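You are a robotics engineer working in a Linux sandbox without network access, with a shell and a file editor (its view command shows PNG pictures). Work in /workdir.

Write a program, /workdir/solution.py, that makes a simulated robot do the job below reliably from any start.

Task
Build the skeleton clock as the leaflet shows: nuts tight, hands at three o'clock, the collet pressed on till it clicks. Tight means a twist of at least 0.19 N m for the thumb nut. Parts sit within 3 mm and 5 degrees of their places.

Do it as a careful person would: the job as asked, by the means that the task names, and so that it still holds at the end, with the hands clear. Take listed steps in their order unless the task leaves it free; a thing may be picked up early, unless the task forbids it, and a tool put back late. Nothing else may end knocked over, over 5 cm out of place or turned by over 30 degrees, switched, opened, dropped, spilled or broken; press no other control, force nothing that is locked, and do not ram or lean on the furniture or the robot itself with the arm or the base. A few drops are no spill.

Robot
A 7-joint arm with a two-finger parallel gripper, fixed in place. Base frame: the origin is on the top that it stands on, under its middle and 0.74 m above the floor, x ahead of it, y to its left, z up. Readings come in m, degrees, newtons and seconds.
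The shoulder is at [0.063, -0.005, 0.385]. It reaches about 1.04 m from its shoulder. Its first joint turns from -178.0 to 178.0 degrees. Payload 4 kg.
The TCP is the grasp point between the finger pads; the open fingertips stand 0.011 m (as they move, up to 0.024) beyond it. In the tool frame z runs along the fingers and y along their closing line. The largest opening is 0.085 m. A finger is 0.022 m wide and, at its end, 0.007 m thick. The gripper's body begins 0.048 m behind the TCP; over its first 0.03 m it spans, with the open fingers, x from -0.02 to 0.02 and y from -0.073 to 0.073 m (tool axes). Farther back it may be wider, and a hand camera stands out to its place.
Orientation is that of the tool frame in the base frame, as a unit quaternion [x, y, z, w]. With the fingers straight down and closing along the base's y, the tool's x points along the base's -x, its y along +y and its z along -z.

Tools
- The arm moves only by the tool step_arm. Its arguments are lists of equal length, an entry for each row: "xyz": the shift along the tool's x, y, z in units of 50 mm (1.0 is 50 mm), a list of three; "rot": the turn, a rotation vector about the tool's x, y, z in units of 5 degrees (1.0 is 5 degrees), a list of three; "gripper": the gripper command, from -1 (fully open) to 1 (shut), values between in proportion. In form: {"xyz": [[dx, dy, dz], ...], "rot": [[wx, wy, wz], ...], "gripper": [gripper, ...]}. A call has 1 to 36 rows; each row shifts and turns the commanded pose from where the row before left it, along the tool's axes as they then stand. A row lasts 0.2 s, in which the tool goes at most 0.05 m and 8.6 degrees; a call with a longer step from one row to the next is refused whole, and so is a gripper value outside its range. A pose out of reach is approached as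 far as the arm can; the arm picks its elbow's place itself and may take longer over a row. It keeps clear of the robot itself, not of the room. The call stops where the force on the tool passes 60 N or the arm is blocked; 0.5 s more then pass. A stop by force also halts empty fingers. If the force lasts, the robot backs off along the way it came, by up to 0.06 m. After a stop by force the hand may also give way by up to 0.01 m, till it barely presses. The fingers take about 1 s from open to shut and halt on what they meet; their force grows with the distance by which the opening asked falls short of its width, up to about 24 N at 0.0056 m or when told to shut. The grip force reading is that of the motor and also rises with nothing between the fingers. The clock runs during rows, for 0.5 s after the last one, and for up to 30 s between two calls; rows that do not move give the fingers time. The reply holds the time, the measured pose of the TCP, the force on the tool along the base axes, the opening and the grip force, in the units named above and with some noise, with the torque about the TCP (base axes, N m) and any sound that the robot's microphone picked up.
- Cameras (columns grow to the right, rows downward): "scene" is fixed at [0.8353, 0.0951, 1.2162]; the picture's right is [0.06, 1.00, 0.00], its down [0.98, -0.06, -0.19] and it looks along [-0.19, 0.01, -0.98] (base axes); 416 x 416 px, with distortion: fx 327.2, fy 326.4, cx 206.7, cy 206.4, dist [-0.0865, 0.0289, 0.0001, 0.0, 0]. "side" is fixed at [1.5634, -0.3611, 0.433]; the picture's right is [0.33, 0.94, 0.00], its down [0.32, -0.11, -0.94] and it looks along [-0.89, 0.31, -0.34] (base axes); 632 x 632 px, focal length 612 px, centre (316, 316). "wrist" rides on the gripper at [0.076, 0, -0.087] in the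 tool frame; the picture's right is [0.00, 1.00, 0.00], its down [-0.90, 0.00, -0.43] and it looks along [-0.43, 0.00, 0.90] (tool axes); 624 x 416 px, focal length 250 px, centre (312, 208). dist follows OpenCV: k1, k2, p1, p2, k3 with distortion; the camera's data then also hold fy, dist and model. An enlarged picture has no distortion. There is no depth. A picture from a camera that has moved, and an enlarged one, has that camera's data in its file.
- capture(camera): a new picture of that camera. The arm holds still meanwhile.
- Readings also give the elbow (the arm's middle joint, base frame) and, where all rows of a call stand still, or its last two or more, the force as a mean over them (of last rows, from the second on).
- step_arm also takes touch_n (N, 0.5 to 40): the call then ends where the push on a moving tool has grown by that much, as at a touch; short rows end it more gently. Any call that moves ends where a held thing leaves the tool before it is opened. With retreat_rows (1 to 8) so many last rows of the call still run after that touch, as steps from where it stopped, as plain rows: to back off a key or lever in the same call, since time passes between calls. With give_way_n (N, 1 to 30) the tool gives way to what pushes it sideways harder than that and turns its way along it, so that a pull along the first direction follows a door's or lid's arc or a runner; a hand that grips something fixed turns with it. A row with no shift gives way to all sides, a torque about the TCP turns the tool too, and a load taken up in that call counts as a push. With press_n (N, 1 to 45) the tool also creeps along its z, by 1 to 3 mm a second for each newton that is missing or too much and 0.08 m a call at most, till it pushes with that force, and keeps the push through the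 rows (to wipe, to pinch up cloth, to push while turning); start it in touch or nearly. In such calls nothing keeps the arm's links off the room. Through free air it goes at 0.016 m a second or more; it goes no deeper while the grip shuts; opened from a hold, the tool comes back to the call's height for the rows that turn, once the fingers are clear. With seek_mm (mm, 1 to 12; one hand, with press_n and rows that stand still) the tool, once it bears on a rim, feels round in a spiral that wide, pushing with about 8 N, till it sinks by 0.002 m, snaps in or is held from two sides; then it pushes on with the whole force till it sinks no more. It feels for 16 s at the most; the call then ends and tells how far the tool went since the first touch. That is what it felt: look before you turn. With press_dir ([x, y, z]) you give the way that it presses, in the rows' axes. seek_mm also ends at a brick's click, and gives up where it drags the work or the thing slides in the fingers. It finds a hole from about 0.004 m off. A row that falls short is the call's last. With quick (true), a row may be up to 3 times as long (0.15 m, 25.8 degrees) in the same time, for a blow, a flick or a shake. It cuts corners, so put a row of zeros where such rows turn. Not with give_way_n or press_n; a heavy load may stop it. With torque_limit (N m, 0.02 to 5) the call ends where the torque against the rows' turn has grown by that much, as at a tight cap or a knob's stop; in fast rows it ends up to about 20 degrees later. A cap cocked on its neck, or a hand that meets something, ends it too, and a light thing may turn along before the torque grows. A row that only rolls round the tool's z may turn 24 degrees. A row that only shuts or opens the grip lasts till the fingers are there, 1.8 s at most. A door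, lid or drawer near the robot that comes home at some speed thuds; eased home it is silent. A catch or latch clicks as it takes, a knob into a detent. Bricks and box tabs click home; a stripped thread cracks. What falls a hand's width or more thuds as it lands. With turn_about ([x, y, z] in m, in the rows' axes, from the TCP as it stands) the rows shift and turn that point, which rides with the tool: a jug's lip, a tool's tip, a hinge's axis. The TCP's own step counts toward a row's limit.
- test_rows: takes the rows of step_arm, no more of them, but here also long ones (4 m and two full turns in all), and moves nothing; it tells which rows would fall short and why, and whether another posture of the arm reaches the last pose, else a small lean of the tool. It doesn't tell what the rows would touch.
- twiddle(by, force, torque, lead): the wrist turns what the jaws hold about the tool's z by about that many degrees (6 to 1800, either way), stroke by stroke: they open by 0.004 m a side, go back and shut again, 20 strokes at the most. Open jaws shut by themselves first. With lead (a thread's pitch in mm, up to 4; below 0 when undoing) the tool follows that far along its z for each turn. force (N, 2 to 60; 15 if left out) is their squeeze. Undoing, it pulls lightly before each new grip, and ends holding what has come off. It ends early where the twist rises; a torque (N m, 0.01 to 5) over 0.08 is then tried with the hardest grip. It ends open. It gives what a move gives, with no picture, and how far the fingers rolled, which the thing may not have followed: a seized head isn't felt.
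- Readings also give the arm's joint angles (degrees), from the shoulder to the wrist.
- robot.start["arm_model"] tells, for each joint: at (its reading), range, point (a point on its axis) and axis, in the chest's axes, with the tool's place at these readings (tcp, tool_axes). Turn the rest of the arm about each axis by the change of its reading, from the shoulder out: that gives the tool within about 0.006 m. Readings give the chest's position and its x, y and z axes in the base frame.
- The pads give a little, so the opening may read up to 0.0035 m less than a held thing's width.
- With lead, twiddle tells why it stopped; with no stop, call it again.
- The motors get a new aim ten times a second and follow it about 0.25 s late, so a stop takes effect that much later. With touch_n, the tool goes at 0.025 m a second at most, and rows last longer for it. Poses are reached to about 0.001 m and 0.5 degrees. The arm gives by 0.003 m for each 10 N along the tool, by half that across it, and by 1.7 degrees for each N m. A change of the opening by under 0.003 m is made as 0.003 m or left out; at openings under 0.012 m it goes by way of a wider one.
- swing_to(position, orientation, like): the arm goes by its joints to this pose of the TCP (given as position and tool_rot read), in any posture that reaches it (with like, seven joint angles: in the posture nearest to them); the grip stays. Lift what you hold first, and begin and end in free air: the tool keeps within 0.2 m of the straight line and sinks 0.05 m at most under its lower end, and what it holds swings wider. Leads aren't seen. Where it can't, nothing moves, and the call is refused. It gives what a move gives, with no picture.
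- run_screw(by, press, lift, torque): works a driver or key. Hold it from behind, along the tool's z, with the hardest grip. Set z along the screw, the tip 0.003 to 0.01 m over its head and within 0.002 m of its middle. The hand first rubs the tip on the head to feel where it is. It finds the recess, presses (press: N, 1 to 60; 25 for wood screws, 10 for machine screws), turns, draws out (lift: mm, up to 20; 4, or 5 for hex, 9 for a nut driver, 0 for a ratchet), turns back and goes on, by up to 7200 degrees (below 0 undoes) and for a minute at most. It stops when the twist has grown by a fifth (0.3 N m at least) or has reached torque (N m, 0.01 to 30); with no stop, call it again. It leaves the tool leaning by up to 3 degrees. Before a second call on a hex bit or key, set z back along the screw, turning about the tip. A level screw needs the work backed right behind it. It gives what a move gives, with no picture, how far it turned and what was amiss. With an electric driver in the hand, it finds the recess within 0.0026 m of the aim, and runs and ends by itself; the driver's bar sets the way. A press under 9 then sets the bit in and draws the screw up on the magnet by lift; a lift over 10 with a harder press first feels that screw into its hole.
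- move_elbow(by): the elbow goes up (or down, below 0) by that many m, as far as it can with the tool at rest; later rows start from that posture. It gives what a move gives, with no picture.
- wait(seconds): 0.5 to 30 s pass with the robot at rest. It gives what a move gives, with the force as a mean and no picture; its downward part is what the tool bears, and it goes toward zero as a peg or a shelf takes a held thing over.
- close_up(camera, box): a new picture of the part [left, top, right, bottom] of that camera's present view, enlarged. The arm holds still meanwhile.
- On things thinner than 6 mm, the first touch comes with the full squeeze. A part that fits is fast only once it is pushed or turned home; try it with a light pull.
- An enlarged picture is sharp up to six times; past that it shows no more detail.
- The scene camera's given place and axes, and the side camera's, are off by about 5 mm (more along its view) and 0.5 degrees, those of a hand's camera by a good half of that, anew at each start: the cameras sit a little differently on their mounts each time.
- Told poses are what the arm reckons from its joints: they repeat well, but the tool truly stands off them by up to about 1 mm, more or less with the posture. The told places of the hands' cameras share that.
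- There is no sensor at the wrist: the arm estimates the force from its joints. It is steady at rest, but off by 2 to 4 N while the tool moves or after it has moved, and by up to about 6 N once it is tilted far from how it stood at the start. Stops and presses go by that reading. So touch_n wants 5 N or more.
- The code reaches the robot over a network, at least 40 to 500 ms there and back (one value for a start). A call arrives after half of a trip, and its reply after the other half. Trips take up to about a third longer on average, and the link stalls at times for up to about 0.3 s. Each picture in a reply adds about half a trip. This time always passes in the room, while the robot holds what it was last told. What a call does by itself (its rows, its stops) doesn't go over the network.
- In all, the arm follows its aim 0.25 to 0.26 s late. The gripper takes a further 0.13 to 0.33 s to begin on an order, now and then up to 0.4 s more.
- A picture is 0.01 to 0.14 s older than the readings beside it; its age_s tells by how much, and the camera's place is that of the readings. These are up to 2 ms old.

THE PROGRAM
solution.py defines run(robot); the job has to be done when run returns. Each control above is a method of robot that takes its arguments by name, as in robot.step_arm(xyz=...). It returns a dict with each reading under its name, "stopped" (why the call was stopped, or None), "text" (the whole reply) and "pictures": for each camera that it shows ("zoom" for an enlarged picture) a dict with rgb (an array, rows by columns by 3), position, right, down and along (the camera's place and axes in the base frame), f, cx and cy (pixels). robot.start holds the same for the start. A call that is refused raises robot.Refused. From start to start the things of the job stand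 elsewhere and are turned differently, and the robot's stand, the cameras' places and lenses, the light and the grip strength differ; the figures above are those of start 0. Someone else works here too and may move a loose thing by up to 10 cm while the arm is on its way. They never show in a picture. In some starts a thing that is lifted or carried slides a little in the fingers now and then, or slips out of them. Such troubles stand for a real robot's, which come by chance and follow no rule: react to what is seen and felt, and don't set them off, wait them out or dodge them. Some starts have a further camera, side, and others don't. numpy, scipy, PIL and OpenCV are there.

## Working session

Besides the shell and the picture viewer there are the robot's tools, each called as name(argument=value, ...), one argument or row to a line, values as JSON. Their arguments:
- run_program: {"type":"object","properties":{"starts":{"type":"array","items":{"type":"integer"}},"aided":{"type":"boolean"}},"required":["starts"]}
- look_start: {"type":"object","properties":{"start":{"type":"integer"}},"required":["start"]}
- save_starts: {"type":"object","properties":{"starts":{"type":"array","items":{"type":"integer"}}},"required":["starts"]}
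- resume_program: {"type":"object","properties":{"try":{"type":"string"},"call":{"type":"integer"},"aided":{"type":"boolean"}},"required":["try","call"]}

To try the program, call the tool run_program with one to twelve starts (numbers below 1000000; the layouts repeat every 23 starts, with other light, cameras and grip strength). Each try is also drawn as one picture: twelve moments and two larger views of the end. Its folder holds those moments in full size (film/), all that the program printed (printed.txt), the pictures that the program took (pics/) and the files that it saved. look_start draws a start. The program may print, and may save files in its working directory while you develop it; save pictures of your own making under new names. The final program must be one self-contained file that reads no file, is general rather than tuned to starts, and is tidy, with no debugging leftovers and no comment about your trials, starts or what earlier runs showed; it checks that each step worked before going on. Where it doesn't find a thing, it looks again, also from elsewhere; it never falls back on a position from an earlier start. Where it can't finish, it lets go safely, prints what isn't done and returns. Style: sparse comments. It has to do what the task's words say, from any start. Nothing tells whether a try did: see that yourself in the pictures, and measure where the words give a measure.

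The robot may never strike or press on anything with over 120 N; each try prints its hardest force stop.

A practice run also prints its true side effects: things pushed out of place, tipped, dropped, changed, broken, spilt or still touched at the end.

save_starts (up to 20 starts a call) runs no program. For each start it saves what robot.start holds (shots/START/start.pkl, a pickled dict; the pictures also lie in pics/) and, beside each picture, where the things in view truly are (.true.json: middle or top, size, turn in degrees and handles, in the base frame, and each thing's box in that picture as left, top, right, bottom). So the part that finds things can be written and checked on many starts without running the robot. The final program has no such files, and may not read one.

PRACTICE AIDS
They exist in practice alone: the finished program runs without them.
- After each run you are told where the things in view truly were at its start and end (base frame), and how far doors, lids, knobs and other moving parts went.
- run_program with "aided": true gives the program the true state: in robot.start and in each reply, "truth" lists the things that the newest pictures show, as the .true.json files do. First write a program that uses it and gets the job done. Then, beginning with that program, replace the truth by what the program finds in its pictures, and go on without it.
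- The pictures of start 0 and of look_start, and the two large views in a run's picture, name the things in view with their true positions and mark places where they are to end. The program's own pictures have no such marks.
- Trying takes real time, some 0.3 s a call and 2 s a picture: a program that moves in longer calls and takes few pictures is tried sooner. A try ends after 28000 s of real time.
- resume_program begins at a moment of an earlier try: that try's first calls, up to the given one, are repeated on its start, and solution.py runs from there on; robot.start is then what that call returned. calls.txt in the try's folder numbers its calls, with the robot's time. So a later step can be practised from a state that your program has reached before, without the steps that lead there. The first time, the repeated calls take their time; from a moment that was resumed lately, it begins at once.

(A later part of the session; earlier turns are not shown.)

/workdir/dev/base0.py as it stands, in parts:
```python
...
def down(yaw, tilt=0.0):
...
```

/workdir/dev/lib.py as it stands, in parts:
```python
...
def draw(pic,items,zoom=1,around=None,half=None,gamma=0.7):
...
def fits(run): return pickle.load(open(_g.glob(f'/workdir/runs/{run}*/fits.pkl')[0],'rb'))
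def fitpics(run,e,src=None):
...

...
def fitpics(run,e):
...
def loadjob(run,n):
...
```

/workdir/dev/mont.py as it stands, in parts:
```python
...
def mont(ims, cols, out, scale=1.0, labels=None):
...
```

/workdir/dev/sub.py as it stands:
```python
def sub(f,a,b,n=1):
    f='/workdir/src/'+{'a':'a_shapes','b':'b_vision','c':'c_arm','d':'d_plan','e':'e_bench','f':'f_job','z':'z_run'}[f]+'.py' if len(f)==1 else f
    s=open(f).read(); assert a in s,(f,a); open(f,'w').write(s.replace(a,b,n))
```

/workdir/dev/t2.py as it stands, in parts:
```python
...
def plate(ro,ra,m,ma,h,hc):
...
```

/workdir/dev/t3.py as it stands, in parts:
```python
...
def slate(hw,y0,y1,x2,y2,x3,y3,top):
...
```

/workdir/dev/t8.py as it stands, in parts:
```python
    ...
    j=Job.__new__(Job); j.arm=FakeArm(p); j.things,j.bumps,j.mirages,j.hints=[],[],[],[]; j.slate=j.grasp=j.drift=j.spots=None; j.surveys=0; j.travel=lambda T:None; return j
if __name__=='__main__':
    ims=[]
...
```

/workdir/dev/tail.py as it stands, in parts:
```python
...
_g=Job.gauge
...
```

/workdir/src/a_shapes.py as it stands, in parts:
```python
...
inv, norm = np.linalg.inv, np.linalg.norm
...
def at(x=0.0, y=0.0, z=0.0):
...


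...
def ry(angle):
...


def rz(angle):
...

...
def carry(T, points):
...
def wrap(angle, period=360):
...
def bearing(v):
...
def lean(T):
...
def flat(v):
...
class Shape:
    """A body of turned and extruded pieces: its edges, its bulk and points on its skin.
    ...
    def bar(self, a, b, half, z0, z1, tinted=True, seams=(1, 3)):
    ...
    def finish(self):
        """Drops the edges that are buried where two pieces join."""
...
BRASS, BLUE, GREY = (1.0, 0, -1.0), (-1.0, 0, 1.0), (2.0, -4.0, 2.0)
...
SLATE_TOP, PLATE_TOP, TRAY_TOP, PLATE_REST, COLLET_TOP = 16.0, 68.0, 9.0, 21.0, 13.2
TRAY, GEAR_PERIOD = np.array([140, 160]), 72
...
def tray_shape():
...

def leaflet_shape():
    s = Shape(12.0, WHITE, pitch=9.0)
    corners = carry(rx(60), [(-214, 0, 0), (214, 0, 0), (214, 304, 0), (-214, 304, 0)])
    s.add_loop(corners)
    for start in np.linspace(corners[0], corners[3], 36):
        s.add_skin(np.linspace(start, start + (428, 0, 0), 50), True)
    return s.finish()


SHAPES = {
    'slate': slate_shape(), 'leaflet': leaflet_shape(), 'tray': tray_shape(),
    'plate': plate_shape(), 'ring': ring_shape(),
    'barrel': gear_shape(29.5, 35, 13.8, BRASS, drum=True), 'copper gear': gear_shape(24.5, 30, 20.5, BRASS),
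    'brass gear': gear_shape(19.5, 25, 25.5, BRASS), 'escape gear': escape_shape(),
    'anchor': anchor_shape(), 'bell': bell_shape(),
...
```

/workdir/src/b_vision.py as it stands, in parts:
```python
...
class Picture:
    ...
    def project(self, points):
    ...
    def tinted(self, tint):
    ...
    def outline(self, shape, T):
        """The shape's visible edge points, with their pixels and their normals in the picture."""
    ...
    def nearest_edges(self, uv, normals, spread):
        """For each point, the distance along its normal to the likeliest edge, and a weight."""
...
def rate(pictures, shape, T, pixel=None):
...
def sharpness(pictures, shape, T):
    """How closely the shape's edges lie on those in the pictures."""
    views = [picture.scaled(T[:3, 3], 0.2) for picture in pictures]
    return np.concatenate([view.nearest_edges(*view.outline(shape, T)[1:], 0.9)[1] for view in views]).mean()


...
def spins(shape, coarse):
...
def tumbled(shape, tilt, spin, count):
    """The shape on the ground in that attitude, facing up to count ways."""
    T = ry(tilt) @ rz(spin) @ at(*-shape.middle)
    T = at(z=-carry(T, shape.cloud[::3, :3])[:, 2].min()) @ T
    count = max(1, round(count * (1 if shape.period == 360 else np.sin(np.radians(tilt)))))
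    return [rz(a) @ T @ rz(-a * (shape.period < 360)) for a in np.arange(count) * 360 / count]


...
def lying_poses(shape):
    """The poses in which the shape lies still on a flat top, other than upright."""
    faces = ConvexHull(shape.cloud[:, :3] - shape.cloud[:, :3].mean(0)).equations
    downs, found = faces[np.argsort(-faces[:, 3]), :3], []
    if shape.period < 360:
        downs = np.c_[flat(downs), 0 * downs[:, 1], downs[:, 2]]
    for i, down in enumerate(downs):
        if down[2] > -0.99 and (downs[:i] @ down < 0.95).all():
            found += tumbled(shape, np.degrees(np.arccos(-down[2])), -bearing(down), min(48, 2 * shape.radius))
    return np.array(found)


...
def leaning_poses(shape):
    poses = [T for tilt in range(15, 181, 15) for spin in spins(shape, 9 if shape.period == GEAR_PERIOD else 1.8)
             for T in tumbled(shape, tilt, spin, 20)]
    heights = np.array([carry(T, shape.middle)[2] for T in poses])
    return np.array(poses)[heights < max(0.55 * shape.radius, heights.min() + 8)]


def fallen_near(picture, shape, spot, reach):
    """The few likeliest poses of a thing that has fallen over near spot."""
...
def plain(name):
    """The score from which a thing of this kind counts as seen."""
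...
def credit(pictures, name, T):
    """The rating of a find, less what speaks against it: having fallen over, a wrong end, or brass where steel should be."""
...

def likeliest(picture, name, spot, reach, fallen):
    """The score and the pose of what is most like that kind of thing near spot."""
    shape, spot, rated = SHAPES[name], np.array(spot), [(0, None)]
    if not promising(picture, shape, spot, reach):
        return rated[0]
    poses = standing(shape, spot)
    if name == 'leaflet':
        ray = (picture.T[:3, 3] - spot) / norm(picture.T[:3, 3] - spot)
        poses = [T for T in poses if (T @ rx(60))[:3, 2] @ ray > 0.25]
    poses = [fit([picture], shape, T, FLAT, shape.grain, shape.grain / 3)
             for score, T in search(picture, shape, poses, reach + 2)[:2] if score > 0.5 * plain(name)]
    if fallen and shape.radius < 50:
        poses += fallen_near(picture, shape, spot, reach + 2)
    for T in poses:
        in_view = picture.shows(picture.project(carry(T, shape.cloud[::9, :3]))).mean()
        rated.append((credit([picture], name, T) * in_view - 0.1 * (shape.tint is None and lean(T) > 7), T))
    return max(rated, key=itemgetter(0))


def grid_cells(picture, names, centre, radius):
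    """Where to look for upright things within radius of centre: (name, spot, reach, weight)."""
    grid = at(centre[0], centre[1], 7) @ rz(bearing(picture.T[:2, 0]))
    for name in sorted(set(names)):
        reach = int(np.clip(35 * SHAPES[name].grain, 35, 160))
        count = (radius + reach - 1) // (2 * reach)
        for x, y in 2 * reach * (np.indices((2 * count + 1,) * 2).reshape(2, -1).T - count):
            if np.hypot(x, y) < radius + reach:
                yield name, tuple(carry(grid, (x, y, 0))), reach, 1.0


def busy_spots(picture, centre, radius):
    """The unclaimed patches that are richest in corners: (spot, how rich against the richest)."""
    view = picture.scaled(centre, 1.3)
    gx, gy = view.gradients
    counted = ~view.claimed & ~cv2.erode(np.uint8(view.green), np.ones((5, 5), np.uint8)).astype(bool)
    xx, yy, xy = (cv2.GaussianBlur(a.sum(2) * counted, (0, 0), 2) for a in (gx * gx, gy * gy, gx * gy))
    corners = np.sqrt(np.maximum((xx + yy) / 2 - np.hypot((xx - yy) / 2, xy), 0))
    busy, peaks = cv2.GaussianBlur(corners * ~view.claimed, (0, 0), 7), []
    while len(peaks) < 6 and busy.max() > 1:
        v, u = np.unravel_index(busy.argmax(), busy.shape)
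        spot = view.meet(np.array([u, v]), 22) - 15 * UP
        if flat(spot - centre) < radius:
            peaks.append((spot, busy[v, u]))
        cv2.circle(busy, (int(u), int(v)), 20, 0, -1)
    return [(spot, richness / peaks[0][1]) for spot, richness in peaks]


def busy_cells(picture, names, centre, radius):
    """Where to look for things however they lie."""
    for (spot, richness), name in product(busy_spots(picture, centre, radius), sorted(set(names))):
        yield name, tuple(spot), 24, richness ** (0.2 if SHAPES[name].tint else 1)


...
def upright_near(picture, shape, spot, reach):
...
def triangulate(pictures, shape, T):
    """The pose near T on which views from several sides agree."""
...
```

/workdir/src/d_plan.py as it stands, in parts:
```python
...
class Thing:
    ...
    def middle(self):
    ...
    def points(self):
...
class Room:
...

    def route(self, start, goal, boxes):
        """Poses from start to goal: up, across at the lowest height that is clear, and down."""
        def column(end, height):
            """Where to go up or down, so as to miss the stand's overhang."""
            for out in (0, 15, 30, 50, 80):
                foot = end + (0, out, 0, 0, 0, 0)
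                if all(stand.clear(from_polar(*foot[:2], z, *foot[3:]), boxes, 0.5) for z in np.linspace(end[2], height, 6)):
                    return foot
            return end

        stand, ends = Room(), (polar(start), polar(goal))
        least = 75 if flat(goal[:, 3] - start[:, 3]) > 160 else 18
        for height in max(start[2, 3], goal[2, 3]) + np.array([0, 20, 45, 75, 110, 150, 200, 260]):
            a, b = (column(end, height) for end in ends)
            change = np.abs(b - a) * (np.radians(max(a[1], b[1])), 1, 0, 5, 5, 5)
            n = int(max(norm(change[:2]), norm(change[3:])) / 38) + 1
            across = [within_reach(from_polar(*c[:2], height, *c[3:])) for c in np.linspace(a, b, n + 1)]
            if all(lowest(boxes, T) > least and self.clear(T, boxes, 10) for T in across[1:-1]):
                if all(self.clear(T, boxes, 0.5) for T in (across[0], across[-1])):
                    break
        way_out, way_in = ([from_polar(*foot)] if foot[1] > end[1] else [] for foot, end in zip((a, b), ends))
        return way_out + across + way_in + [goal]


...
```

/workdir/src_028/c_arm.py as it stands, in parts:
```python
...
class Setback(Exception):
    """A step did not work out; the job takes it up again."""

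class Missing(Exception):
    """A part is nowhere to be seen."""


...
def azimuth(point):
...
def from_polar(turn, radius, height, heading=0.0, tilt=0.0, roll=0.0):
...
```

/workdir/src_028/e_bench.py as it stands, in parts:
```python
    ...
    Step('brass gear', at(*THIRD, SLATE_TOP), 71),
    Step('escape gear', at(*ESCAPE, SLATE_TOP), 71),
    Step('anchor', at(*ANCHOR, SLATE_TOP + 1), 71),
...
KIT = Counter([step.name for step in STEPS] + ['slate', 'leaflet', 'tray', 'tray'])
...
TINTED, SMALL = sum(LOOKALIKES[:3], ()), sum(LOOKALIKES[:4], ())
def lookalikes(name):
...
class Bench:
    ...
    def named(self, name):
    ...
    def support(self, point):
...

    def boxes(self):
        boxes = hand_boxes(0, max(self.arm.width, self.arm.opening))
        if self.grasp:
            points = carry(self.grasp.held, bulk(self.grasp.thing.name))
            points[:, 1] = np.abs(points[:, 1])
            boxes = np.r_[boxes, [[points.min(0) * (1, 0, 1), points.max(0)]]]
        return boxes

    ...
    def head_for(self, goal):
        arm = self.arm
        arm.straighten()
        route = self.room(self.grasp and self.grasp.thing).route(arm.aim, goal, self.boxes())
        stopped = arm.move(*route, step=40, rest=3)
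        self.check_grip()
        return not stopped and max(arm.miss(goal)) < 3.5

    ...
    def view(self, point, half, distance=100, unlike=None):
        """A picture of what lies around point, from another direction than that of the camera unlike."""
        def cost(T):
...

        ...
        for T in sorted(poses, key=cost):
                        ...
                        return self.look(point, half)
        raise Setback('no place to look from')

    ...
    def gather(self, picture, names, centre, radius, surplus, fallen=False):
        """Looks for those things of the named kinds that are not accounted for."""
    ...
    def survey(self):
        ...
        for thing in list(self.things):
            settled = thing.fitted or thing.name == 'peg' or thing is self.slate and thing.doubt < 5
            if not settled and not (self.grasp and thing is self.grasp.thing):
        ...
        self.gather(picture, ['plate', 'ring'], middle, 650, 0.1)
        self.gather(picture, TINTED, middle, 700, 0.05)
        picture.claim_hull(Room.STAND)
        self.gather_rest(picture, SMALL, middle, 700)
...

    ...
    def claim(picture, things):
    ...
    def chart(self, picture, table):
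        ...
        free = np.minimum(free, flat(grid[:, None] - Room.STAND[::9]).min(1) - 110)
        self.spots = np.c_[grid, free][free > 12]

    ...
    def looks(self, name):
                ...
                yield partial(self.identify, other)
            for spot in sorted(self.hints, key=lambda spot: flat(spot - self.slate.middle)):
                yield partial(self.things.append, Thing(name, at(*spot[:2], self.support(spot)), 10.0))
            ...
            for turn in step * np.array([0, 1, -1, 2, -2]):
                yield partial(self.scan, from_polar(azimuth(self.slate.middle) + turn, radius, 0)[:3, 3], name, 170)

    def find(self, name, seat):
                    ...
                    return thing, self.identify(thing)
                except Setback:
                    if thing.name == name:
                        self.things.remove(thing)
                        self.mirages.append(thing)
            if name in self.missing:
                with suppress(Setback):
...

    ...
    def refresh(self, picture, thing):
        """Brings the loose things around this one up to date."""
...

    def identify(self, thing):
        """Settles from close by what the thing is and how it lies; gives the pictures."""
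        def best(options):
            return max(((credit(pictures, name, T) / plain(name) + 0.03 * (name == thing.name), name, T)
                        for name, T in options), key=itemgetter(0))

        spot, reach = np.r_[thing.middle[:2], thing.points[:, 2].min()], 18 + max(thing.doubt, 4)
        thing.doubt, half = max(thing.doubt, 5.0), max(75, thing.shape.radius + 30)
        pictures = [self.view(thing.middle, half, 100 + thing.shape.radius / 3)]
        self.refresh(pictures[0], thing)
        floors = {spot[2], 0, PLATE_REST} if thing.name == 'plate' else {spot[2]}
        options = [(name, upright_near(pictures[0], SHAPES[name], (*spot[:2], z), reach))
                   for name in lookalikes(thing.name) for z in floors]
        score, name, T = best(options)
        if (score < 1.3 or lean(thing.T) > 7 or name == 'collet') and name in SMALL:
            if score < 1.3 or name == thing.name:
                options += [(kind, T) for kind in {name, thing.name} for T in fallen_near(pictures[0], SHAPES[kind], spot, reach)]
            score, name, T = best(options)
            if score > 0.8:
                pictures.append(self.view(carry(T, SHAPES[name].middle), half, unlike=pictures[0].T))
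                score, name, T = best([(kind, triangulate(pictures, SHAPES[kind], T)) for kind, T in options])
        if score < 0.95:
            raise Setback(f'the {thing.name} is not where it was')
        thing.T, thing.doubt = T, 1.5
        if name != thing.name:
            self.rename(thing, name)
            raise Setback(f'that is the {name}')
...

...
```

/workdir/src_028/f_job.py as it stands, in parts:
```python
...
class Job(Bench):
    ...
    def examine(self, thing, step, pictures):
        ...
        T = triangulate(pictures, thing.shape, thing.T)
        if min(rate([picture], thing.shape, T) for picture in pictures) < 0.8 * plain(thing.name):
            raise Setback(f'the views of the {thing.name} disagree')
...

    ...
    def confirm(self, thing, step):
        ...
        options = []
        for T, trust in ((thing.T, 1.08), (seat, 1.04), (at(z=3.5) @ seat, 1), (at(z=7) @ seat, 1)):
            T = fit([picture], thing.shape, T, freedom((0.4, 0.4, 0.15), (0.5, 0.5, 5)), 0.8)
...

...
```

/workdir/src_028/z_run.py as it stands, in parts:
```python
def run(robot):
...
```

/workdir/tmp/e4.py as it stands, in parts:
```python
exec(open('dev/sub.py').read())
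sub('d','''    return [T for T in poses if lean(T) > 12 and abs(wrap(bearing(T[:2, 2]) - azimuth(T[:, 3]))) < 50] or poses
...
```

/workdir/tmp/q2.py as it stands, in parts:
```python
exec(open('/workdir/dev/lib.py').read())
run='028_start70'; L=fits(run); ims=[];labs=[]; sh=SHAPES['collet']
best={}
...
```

View /workdir/tmp/m.png

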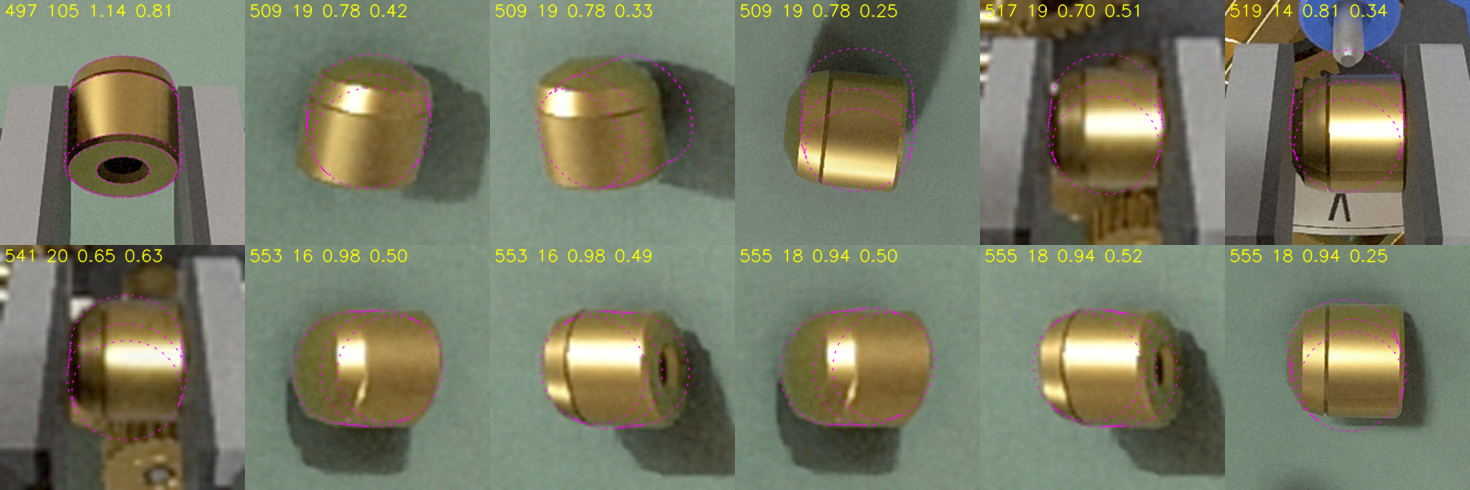

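```bash
cd /workdir; cat > tmp/e1.py <<'E'
exec(open('dev/sub.py').read())
sub('a',"""def leaflet_shape():""","""def rack_shape():
    s = Shape(3.3, BRASS, period=180, pitch=2.0)
    for y in (-63, 71):
        s.bar((-72.5, y), (72.5, y), 4, TRAY_TOP, PLATE_REST, seams=())
    return s.finish()


def leaflet_shape():""")
sub('a',"""'tray': tray_shape(),
""","""'tray': tray_shape(), 'rack': rack_shape(),
""")
sub('b',"""    \"\"\"The shape on the ground in that attitude, facing up to count ways.\"\"\"""","""    \"\"\"The shape on the ground in that attitude, facing count ways.\"\"\"""")
sub('b',"""    count = max(1, round(count * (1 if shape.period == 360 else np.sin(np.radians(tilt)))))
    return [rz(a) @ T @ rz(-a * (shape.period < 360)) for a in np.arange(count) * 360 / count]""",
"""    return [rz(a) @ T @ rz(-a * (shape.period < 360)) for a in np.linspace(0, 360, max(1, round(count)), endpoint=False)]""")
sub('b',"""            found += tumbled(shape, np.degrees(np.arccos(-down[2])), -bearing(down), min(48, 2 * shape.radius))""",
"""            count = min(48, 14 + shape.radius) * (1 if shape.period == 360 else flat(down))
            found += tumbled(shape, np.degrees(np.arccos(-down[2])), -bearing(down), count)""")
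sub('b',"""    poses = [T for tilt in range(15, 181, 15) for spin in spins(shape, 9 if shape.period == GEAR_PERIOD else 1.8)
             for T in tumbled(shape, tilt, spin, 20)]""","""    poses = [T for tilt in range(15, 180, 15) for spin in spins(shape, 9 if shape.period == GEAR_PERIOD else 2.2)
             for T in tumbled(shape, tilt, spin, 20 * np.sin(np.radians(tilt)))]""")
sub('b',"""def likeliest(picture""","""def merit(pictures, name, T):
    \"\"\"How well close pictures from several sides bear a find out; 1 is the least that will do.\"\"\"
    scores = [credit([picture], name, T) / plain(name) for picture in pictures]
    return 0.25 * (min(scores) + np.mean(scores)) + 1.3 * sharpness(pictures, SHAPES[name], T)


def likeliest(picture""")
sub('b',"""    return np.concatenate([view.nearest_edges(*view.outline(shape, T)[1:], 0.9)[1] for view in views]).mean()
""","""    outlines = [(view, *view.outline(shape, T)[1:]) for view in views]
    weights = [view.nearest_edges(uv, normals, 0.9)[1] for view, uv, normals in outlines if len(uv)]
    return np.concatenate([[0], *weights]).mean()
""")
sub('b',"""def busy_spots(picture, centre, radius):
    \"\"\"The unclaimed patches that are richest in corners: (spot, how rich against the richest).\"\"\"""",
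"""def busy_spots(picture, centre, radius, tint=None):
    \"\"\"The unclaimed patches of that tint that are richest in corners: (spot, how rich against the richest).\"\"\"""")
sub('b',"""    busy, peaks = cv2.GaussianBlur(corners * ~view.claimed, (0, 0), 7), []
    while len(peaks) < 6 and busy.max() > 1:""","""    if tint:
        corners *= cv2.dilate(np.float32(view.tinted(tint) > 0.7), np.ones((5, 5), np.uint8))
    busy, peaks = cv2.GaussianBlur(corners * ~view.claimed, (0, 0), 7), []
    while len(peaks) < (3 if tint == BLUE else 6) and busy.max() > (0.3 if tint else 1):""")
sub('b',"""    for (spot, richness), name in product(busy_spots(picture, centre, radius), sorted(set(names))):
        yield name, tuple(spot), 24, richness ** (0.2 if SHAPES[name].tint else 1)""","""    for name in sorted(set(names)):
        for spot, richness in busy_spots(picture, centre, radius, SHAPES[name].tint):
            yield name, tuple(spot), 24, richness ** (0.2 if SHAPES[name].tint else 1)""")
sub('c',"""class Missing(Exception):""","""class Gone(Setback):
    \"\"\"A thing is not where it was thought to be.\"\"\"


class Missing(Exception):""")
sub('d',"""    def route(self, start, goal, boxes):
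        \"\"\"Poses from start to goal: up, across at the lowest height that is clear, and down.\"\"\"""","""    def route(self, start, goal, boxes, wound):
        \"\"\"Poses from start, with the wrist wound that far, to goal: up, across as low as is clear, and down.\"\"\"""")
sub('d',"""        least = 75 if""","""        ends[0][3] = wound + wrap(ends[0][3] - wound)
        least = 75 if""")
sub('e',""".route(arm.aim, goal, self.boxes())""",""".route(arm.aim, goal, self.boxes(), arm.reply['joint angles'][6])""")
sub('e',"""    def boxes(self):
""","""    def floors(self, thing):
        \"\"\"The heights that the thing may be lying on.\"\"\"
        heights = {round(thing.points[:, 2].min(), 1)}
        if thing.name == 'plate':
            heights |= {0, PLATE_REST}
        elif self.support(thing.middle) == SLATE_TOP and thing.doubt > 4:
            heights |= {SLATE_TOP} | {round(t.T[2, 3] + t.shape.painted[:, 2].max()) for t in self.things
                                      if t.fitted and t.name in ('plate', 'ring')}
        return heights

    def in_front(self, point):
        \"\"\"Whether that is on the work's side of the leaflet; behind it the room is unknown.\"\"\"
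        return all(carry(inv(leaflet.T), point)[1] < 60 for leaflet in self.named('leaflet'))

    def boxes(self):
""")
sub('e',"""            settled = thing.fitted or thing.name == 'peg' or thing is self.slate and thing.doubt < 5""",
"""            settled = thing.fitted or thing.name not in KIT or thing is self.slate and thing.doubt < 5""")
sub('e',"""        self.gather(picture, TINTED, middle, 700, 0.05)
""","""        for plate in self.named('plate'):
            if self.support(plate.middle) == TRAY_TOP and not self.named('rack'):
                self.things.append(Thing('rack', plate.T @ at(z=-PLATE_REST)))
        self.claim(picture, self.named('rack'))
        self.gather(picture, TINTED, middle, 700, 0.05)
""")
sub('e',"""        self.spots = np.c_[grid, free][free > 12]""","""        self.spots = np.c_[grid, free][(free > 12) & [self.in_front(spot) for spot in grid]]""")
sub('e',"""            for spot in sorted(self.hints, key=lambda spot: flat(spot - self.slate.middle)):""",
"""            for spot in sorted(filter(self.in_front, self.hints), key=lambda spot: flat(spot - self.slate.middle)):""")
sub('e',"""                yield partial(self.scan, from_polar(azimuth(self.slate.middle) + turn, radius, 0)[:3, 3], name, 170)
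""","""                spot = from_polar(azimuth(self.slate.middle) + turn, radius, 0)[:3, 3]
                if self.in_front(spot):
                    yield partial(self.scan, spot, name, 170)
""")
sub('e',"""                except Setback:
                    if thing.name == name:
                        self.things.remove(thing)
                        self.mirages.append(thing)
""","""                except Setback as setback:
                    if thing.name == name:
                        self.things.remove(thing)
                        self.mirages += [thing] * isinstance(setback, Gone)
""")
sub('e',"""        raise Setback('no place to look from')""","""        raise Gone('there is no place to look from')""")
i=open('src/e_bench.py').read(); a=i.index("    def identify(self"); b=i.index("        thing.T, thing.doubt = T, 1.5")
open('src/e_bench.py','w').write(i[:a]+'''    def identify(self, thing):
        """Settles from close by what the thing is and how it lies; gives the pictures."""
        def glance(pictures, name, T):
            return credit(pictures, name, T) / plain(name)

        def best(judge, options):
            return max(((judge(pictures, name, T) + 0.03 * (name == thing.name), name, T) for name, T in options), key=itemgetter(0))

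        spots, reach = [(*thing.middle[:2], z) for z in self.floors(thing)], 18 + max(thing.doubt, 4)
        thing.doubt, half = max(thing.doubt, 5.0), max(75, thing.shape.radius + 30)
        pictures = [self.view(thing.middle, half, 100 + thing.shape.radius / 3)]
        self.refresh(pictures[0], thing)
        options = [(name, upright_near(pictures[0], SHAPES[name], spot, reach)) for name in lookalikes(thing.name) for spot in spots]
        score, name, T = best(glance, options)
        doubtful = score < 1.3 or name == thing.name and (lean(thing.T) > 7 or thing.moved or name == 'collet')
        if doubtful and name in SMALL:
            options += [(kind, T) for kind in {name, thing.name} for spot in spots
                        for T in fallen_near(pictures[0], SHAPES[kind], spot, reach)]
            score, name, T = best(glance, options)
        if score > 0.8 and (doubtful or lean(T) > 7 or self.support(thing.middle) == SLATE_TOP):
            options = [option for option in options if glance(pictures, *option) > 0.6 * score]
            pictures.append(self.view(carry(T, SHAPES[name].middle), half, unlike=pictures[0].T))
            score, name, T = best(merit, [(kind, triangulate(pictures, SHAPES[kind], T)) for kind, T in options])
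        if score < 1:
            raise Gone(f'the {thing.name} is not where it was')
'''+i[b:])
sub('f',"""        if min(rate([picture], thing.shape, T) for picture in pictures) < 0.8 * plain(thing.name):""","""        if merit(pictures, thing.name, T) < 1:""")
sub('f',"""        for T, trust in ((thing.T, 1.08), (seat, 1.04), (at(z=3.5) @ seat, 1), (at(z=7) @ seat, 1)):""",
"""        for T, trust in ((thing.T, 1.08), (seat, 1.04), (at(z=7) @ seat, 0.95)):""")
E
python3 tmp/e1.py; cat > dev/t15.py <<'E'
# identify on stored pictures
exec(open('/workdir/dev/lib.py').read())
def states(run): return sorted(int(f.split('_')[-1][:-4]) for f in _g.glob(f'/workdir/runs/{run}*/state_*.pkl'))
def case(run,ns,name,xy=None,ln=None):
    job=loadjob(run,max(s for s in states(run) if s<ns[0])); L=fits(run); P={}
    for e in L:
        if e['pics'][-1][0] in ns and e['pics'][-1][0] not in P: P[e['pics'][-1][0]]=fitpics(run,e)[-1]
    ps=[P[n] for n in ns]; it=iter(ps); job.view=lambda *a,**k: next(it)
    if xy is None: th=min(job.named(name),key=lambda t:norm(ps[0].project(t.middle)-(312,208)))
    else:
        th=Thing(name,at(*xy)@ry(ln or 0)); th.T=at(*(np.array(xy)-np.r_[th.middle[:2],th.points[:,2].min()]))@th.T; job.things.append(th)
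    t=time.time()
    try: r=job.identify(th); msg='ok'
    except (Setback,StopIteration) as e: msg=repr(e); r=ps
    print(run[-2:],ns,name,'%.0fs'%(time.time()-t),msg,th.name,th.middle.round(1),'lean %.0f low %.1f'%(lean(th.T),th.points[:,2].min()),'merit %.2f'%merit(r,th.name,th.T),len(r),flush=True)
    return [draw(p,[(th.shape,th.T)],180,th.middle,th.shape.radius*1.3+3) for p in ps]
if __name__=='__main__':
    R='028_start'; ims=[]
    for c in [(R+'70',(482,484),'collet'),(R+'70',(505,507),'collet'),(R+'70',(551,553),'collet'),(R+'70',(165,167),'escape gear'),
          (R+'37',(202,204),'anchor',(719,107,9),88),(R+'37',(225,227),'anchor'),(R+'56',(444,446),'nut',(239,-391,9),71),(R+'56',(448,450),'nut'),(R+'56',(488,490),'nut'),(R+'56',(420,422),'nut',(668,-127,68))]:
        ims+=case(*c)
    mont(ims,8,'/workdir/tmp/m.png',1,['']*len(ims))
E
python3 dev/t15.py
```

```text
70 (482, 484) collet 2s ok collet [ 479.8 -357.8    6.7] lean 180 low 0.1 merit 1.77 2
70 (505, 507) collet 2s ok collet [ 281.  -460.3    6.2] lean 89 low -0.8 merit 1.76 2
70 (551, 553) collet 2s ok collet [ 584.4 -236.6    5.9] lean 90 low -1.0 merit 1.73 2
70 (165, 167) escape gear 5s ok escape gear [760.4 -76.4  14. ] lean 67 low -2.5 merit 1.73 2
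37 (202, 204) anchor 19s ok anchor [695.8 102.7  22.1] lean 90 low 9.1 merit 1.55 2
37 (225, 227) anchor 13s ok anchor [487.5 448.8  13.2] lean 90 low -0.1 merit 1.46 2
56 (444, 446) nut 2s ok nut [ 238.6 -375.3   -2.6] lean 103 low -15.8 merit 1.24 2
56 (448, 450) nut 3s ok nut [ 233.6 -384.7   16.8] lean 97 low 3.9 merit 1.10 2
56 (488, 490) nut 3s ok nut [ 231.3 -590.3   -2.1] lean 74 low -14.8 merit 1.48 2
56 (420, 422) nut 2s Setback('that is the pillar') pillar [ 667.1 -126.8   39.1] lean 0 low 15.1 merit 1.61 2
```

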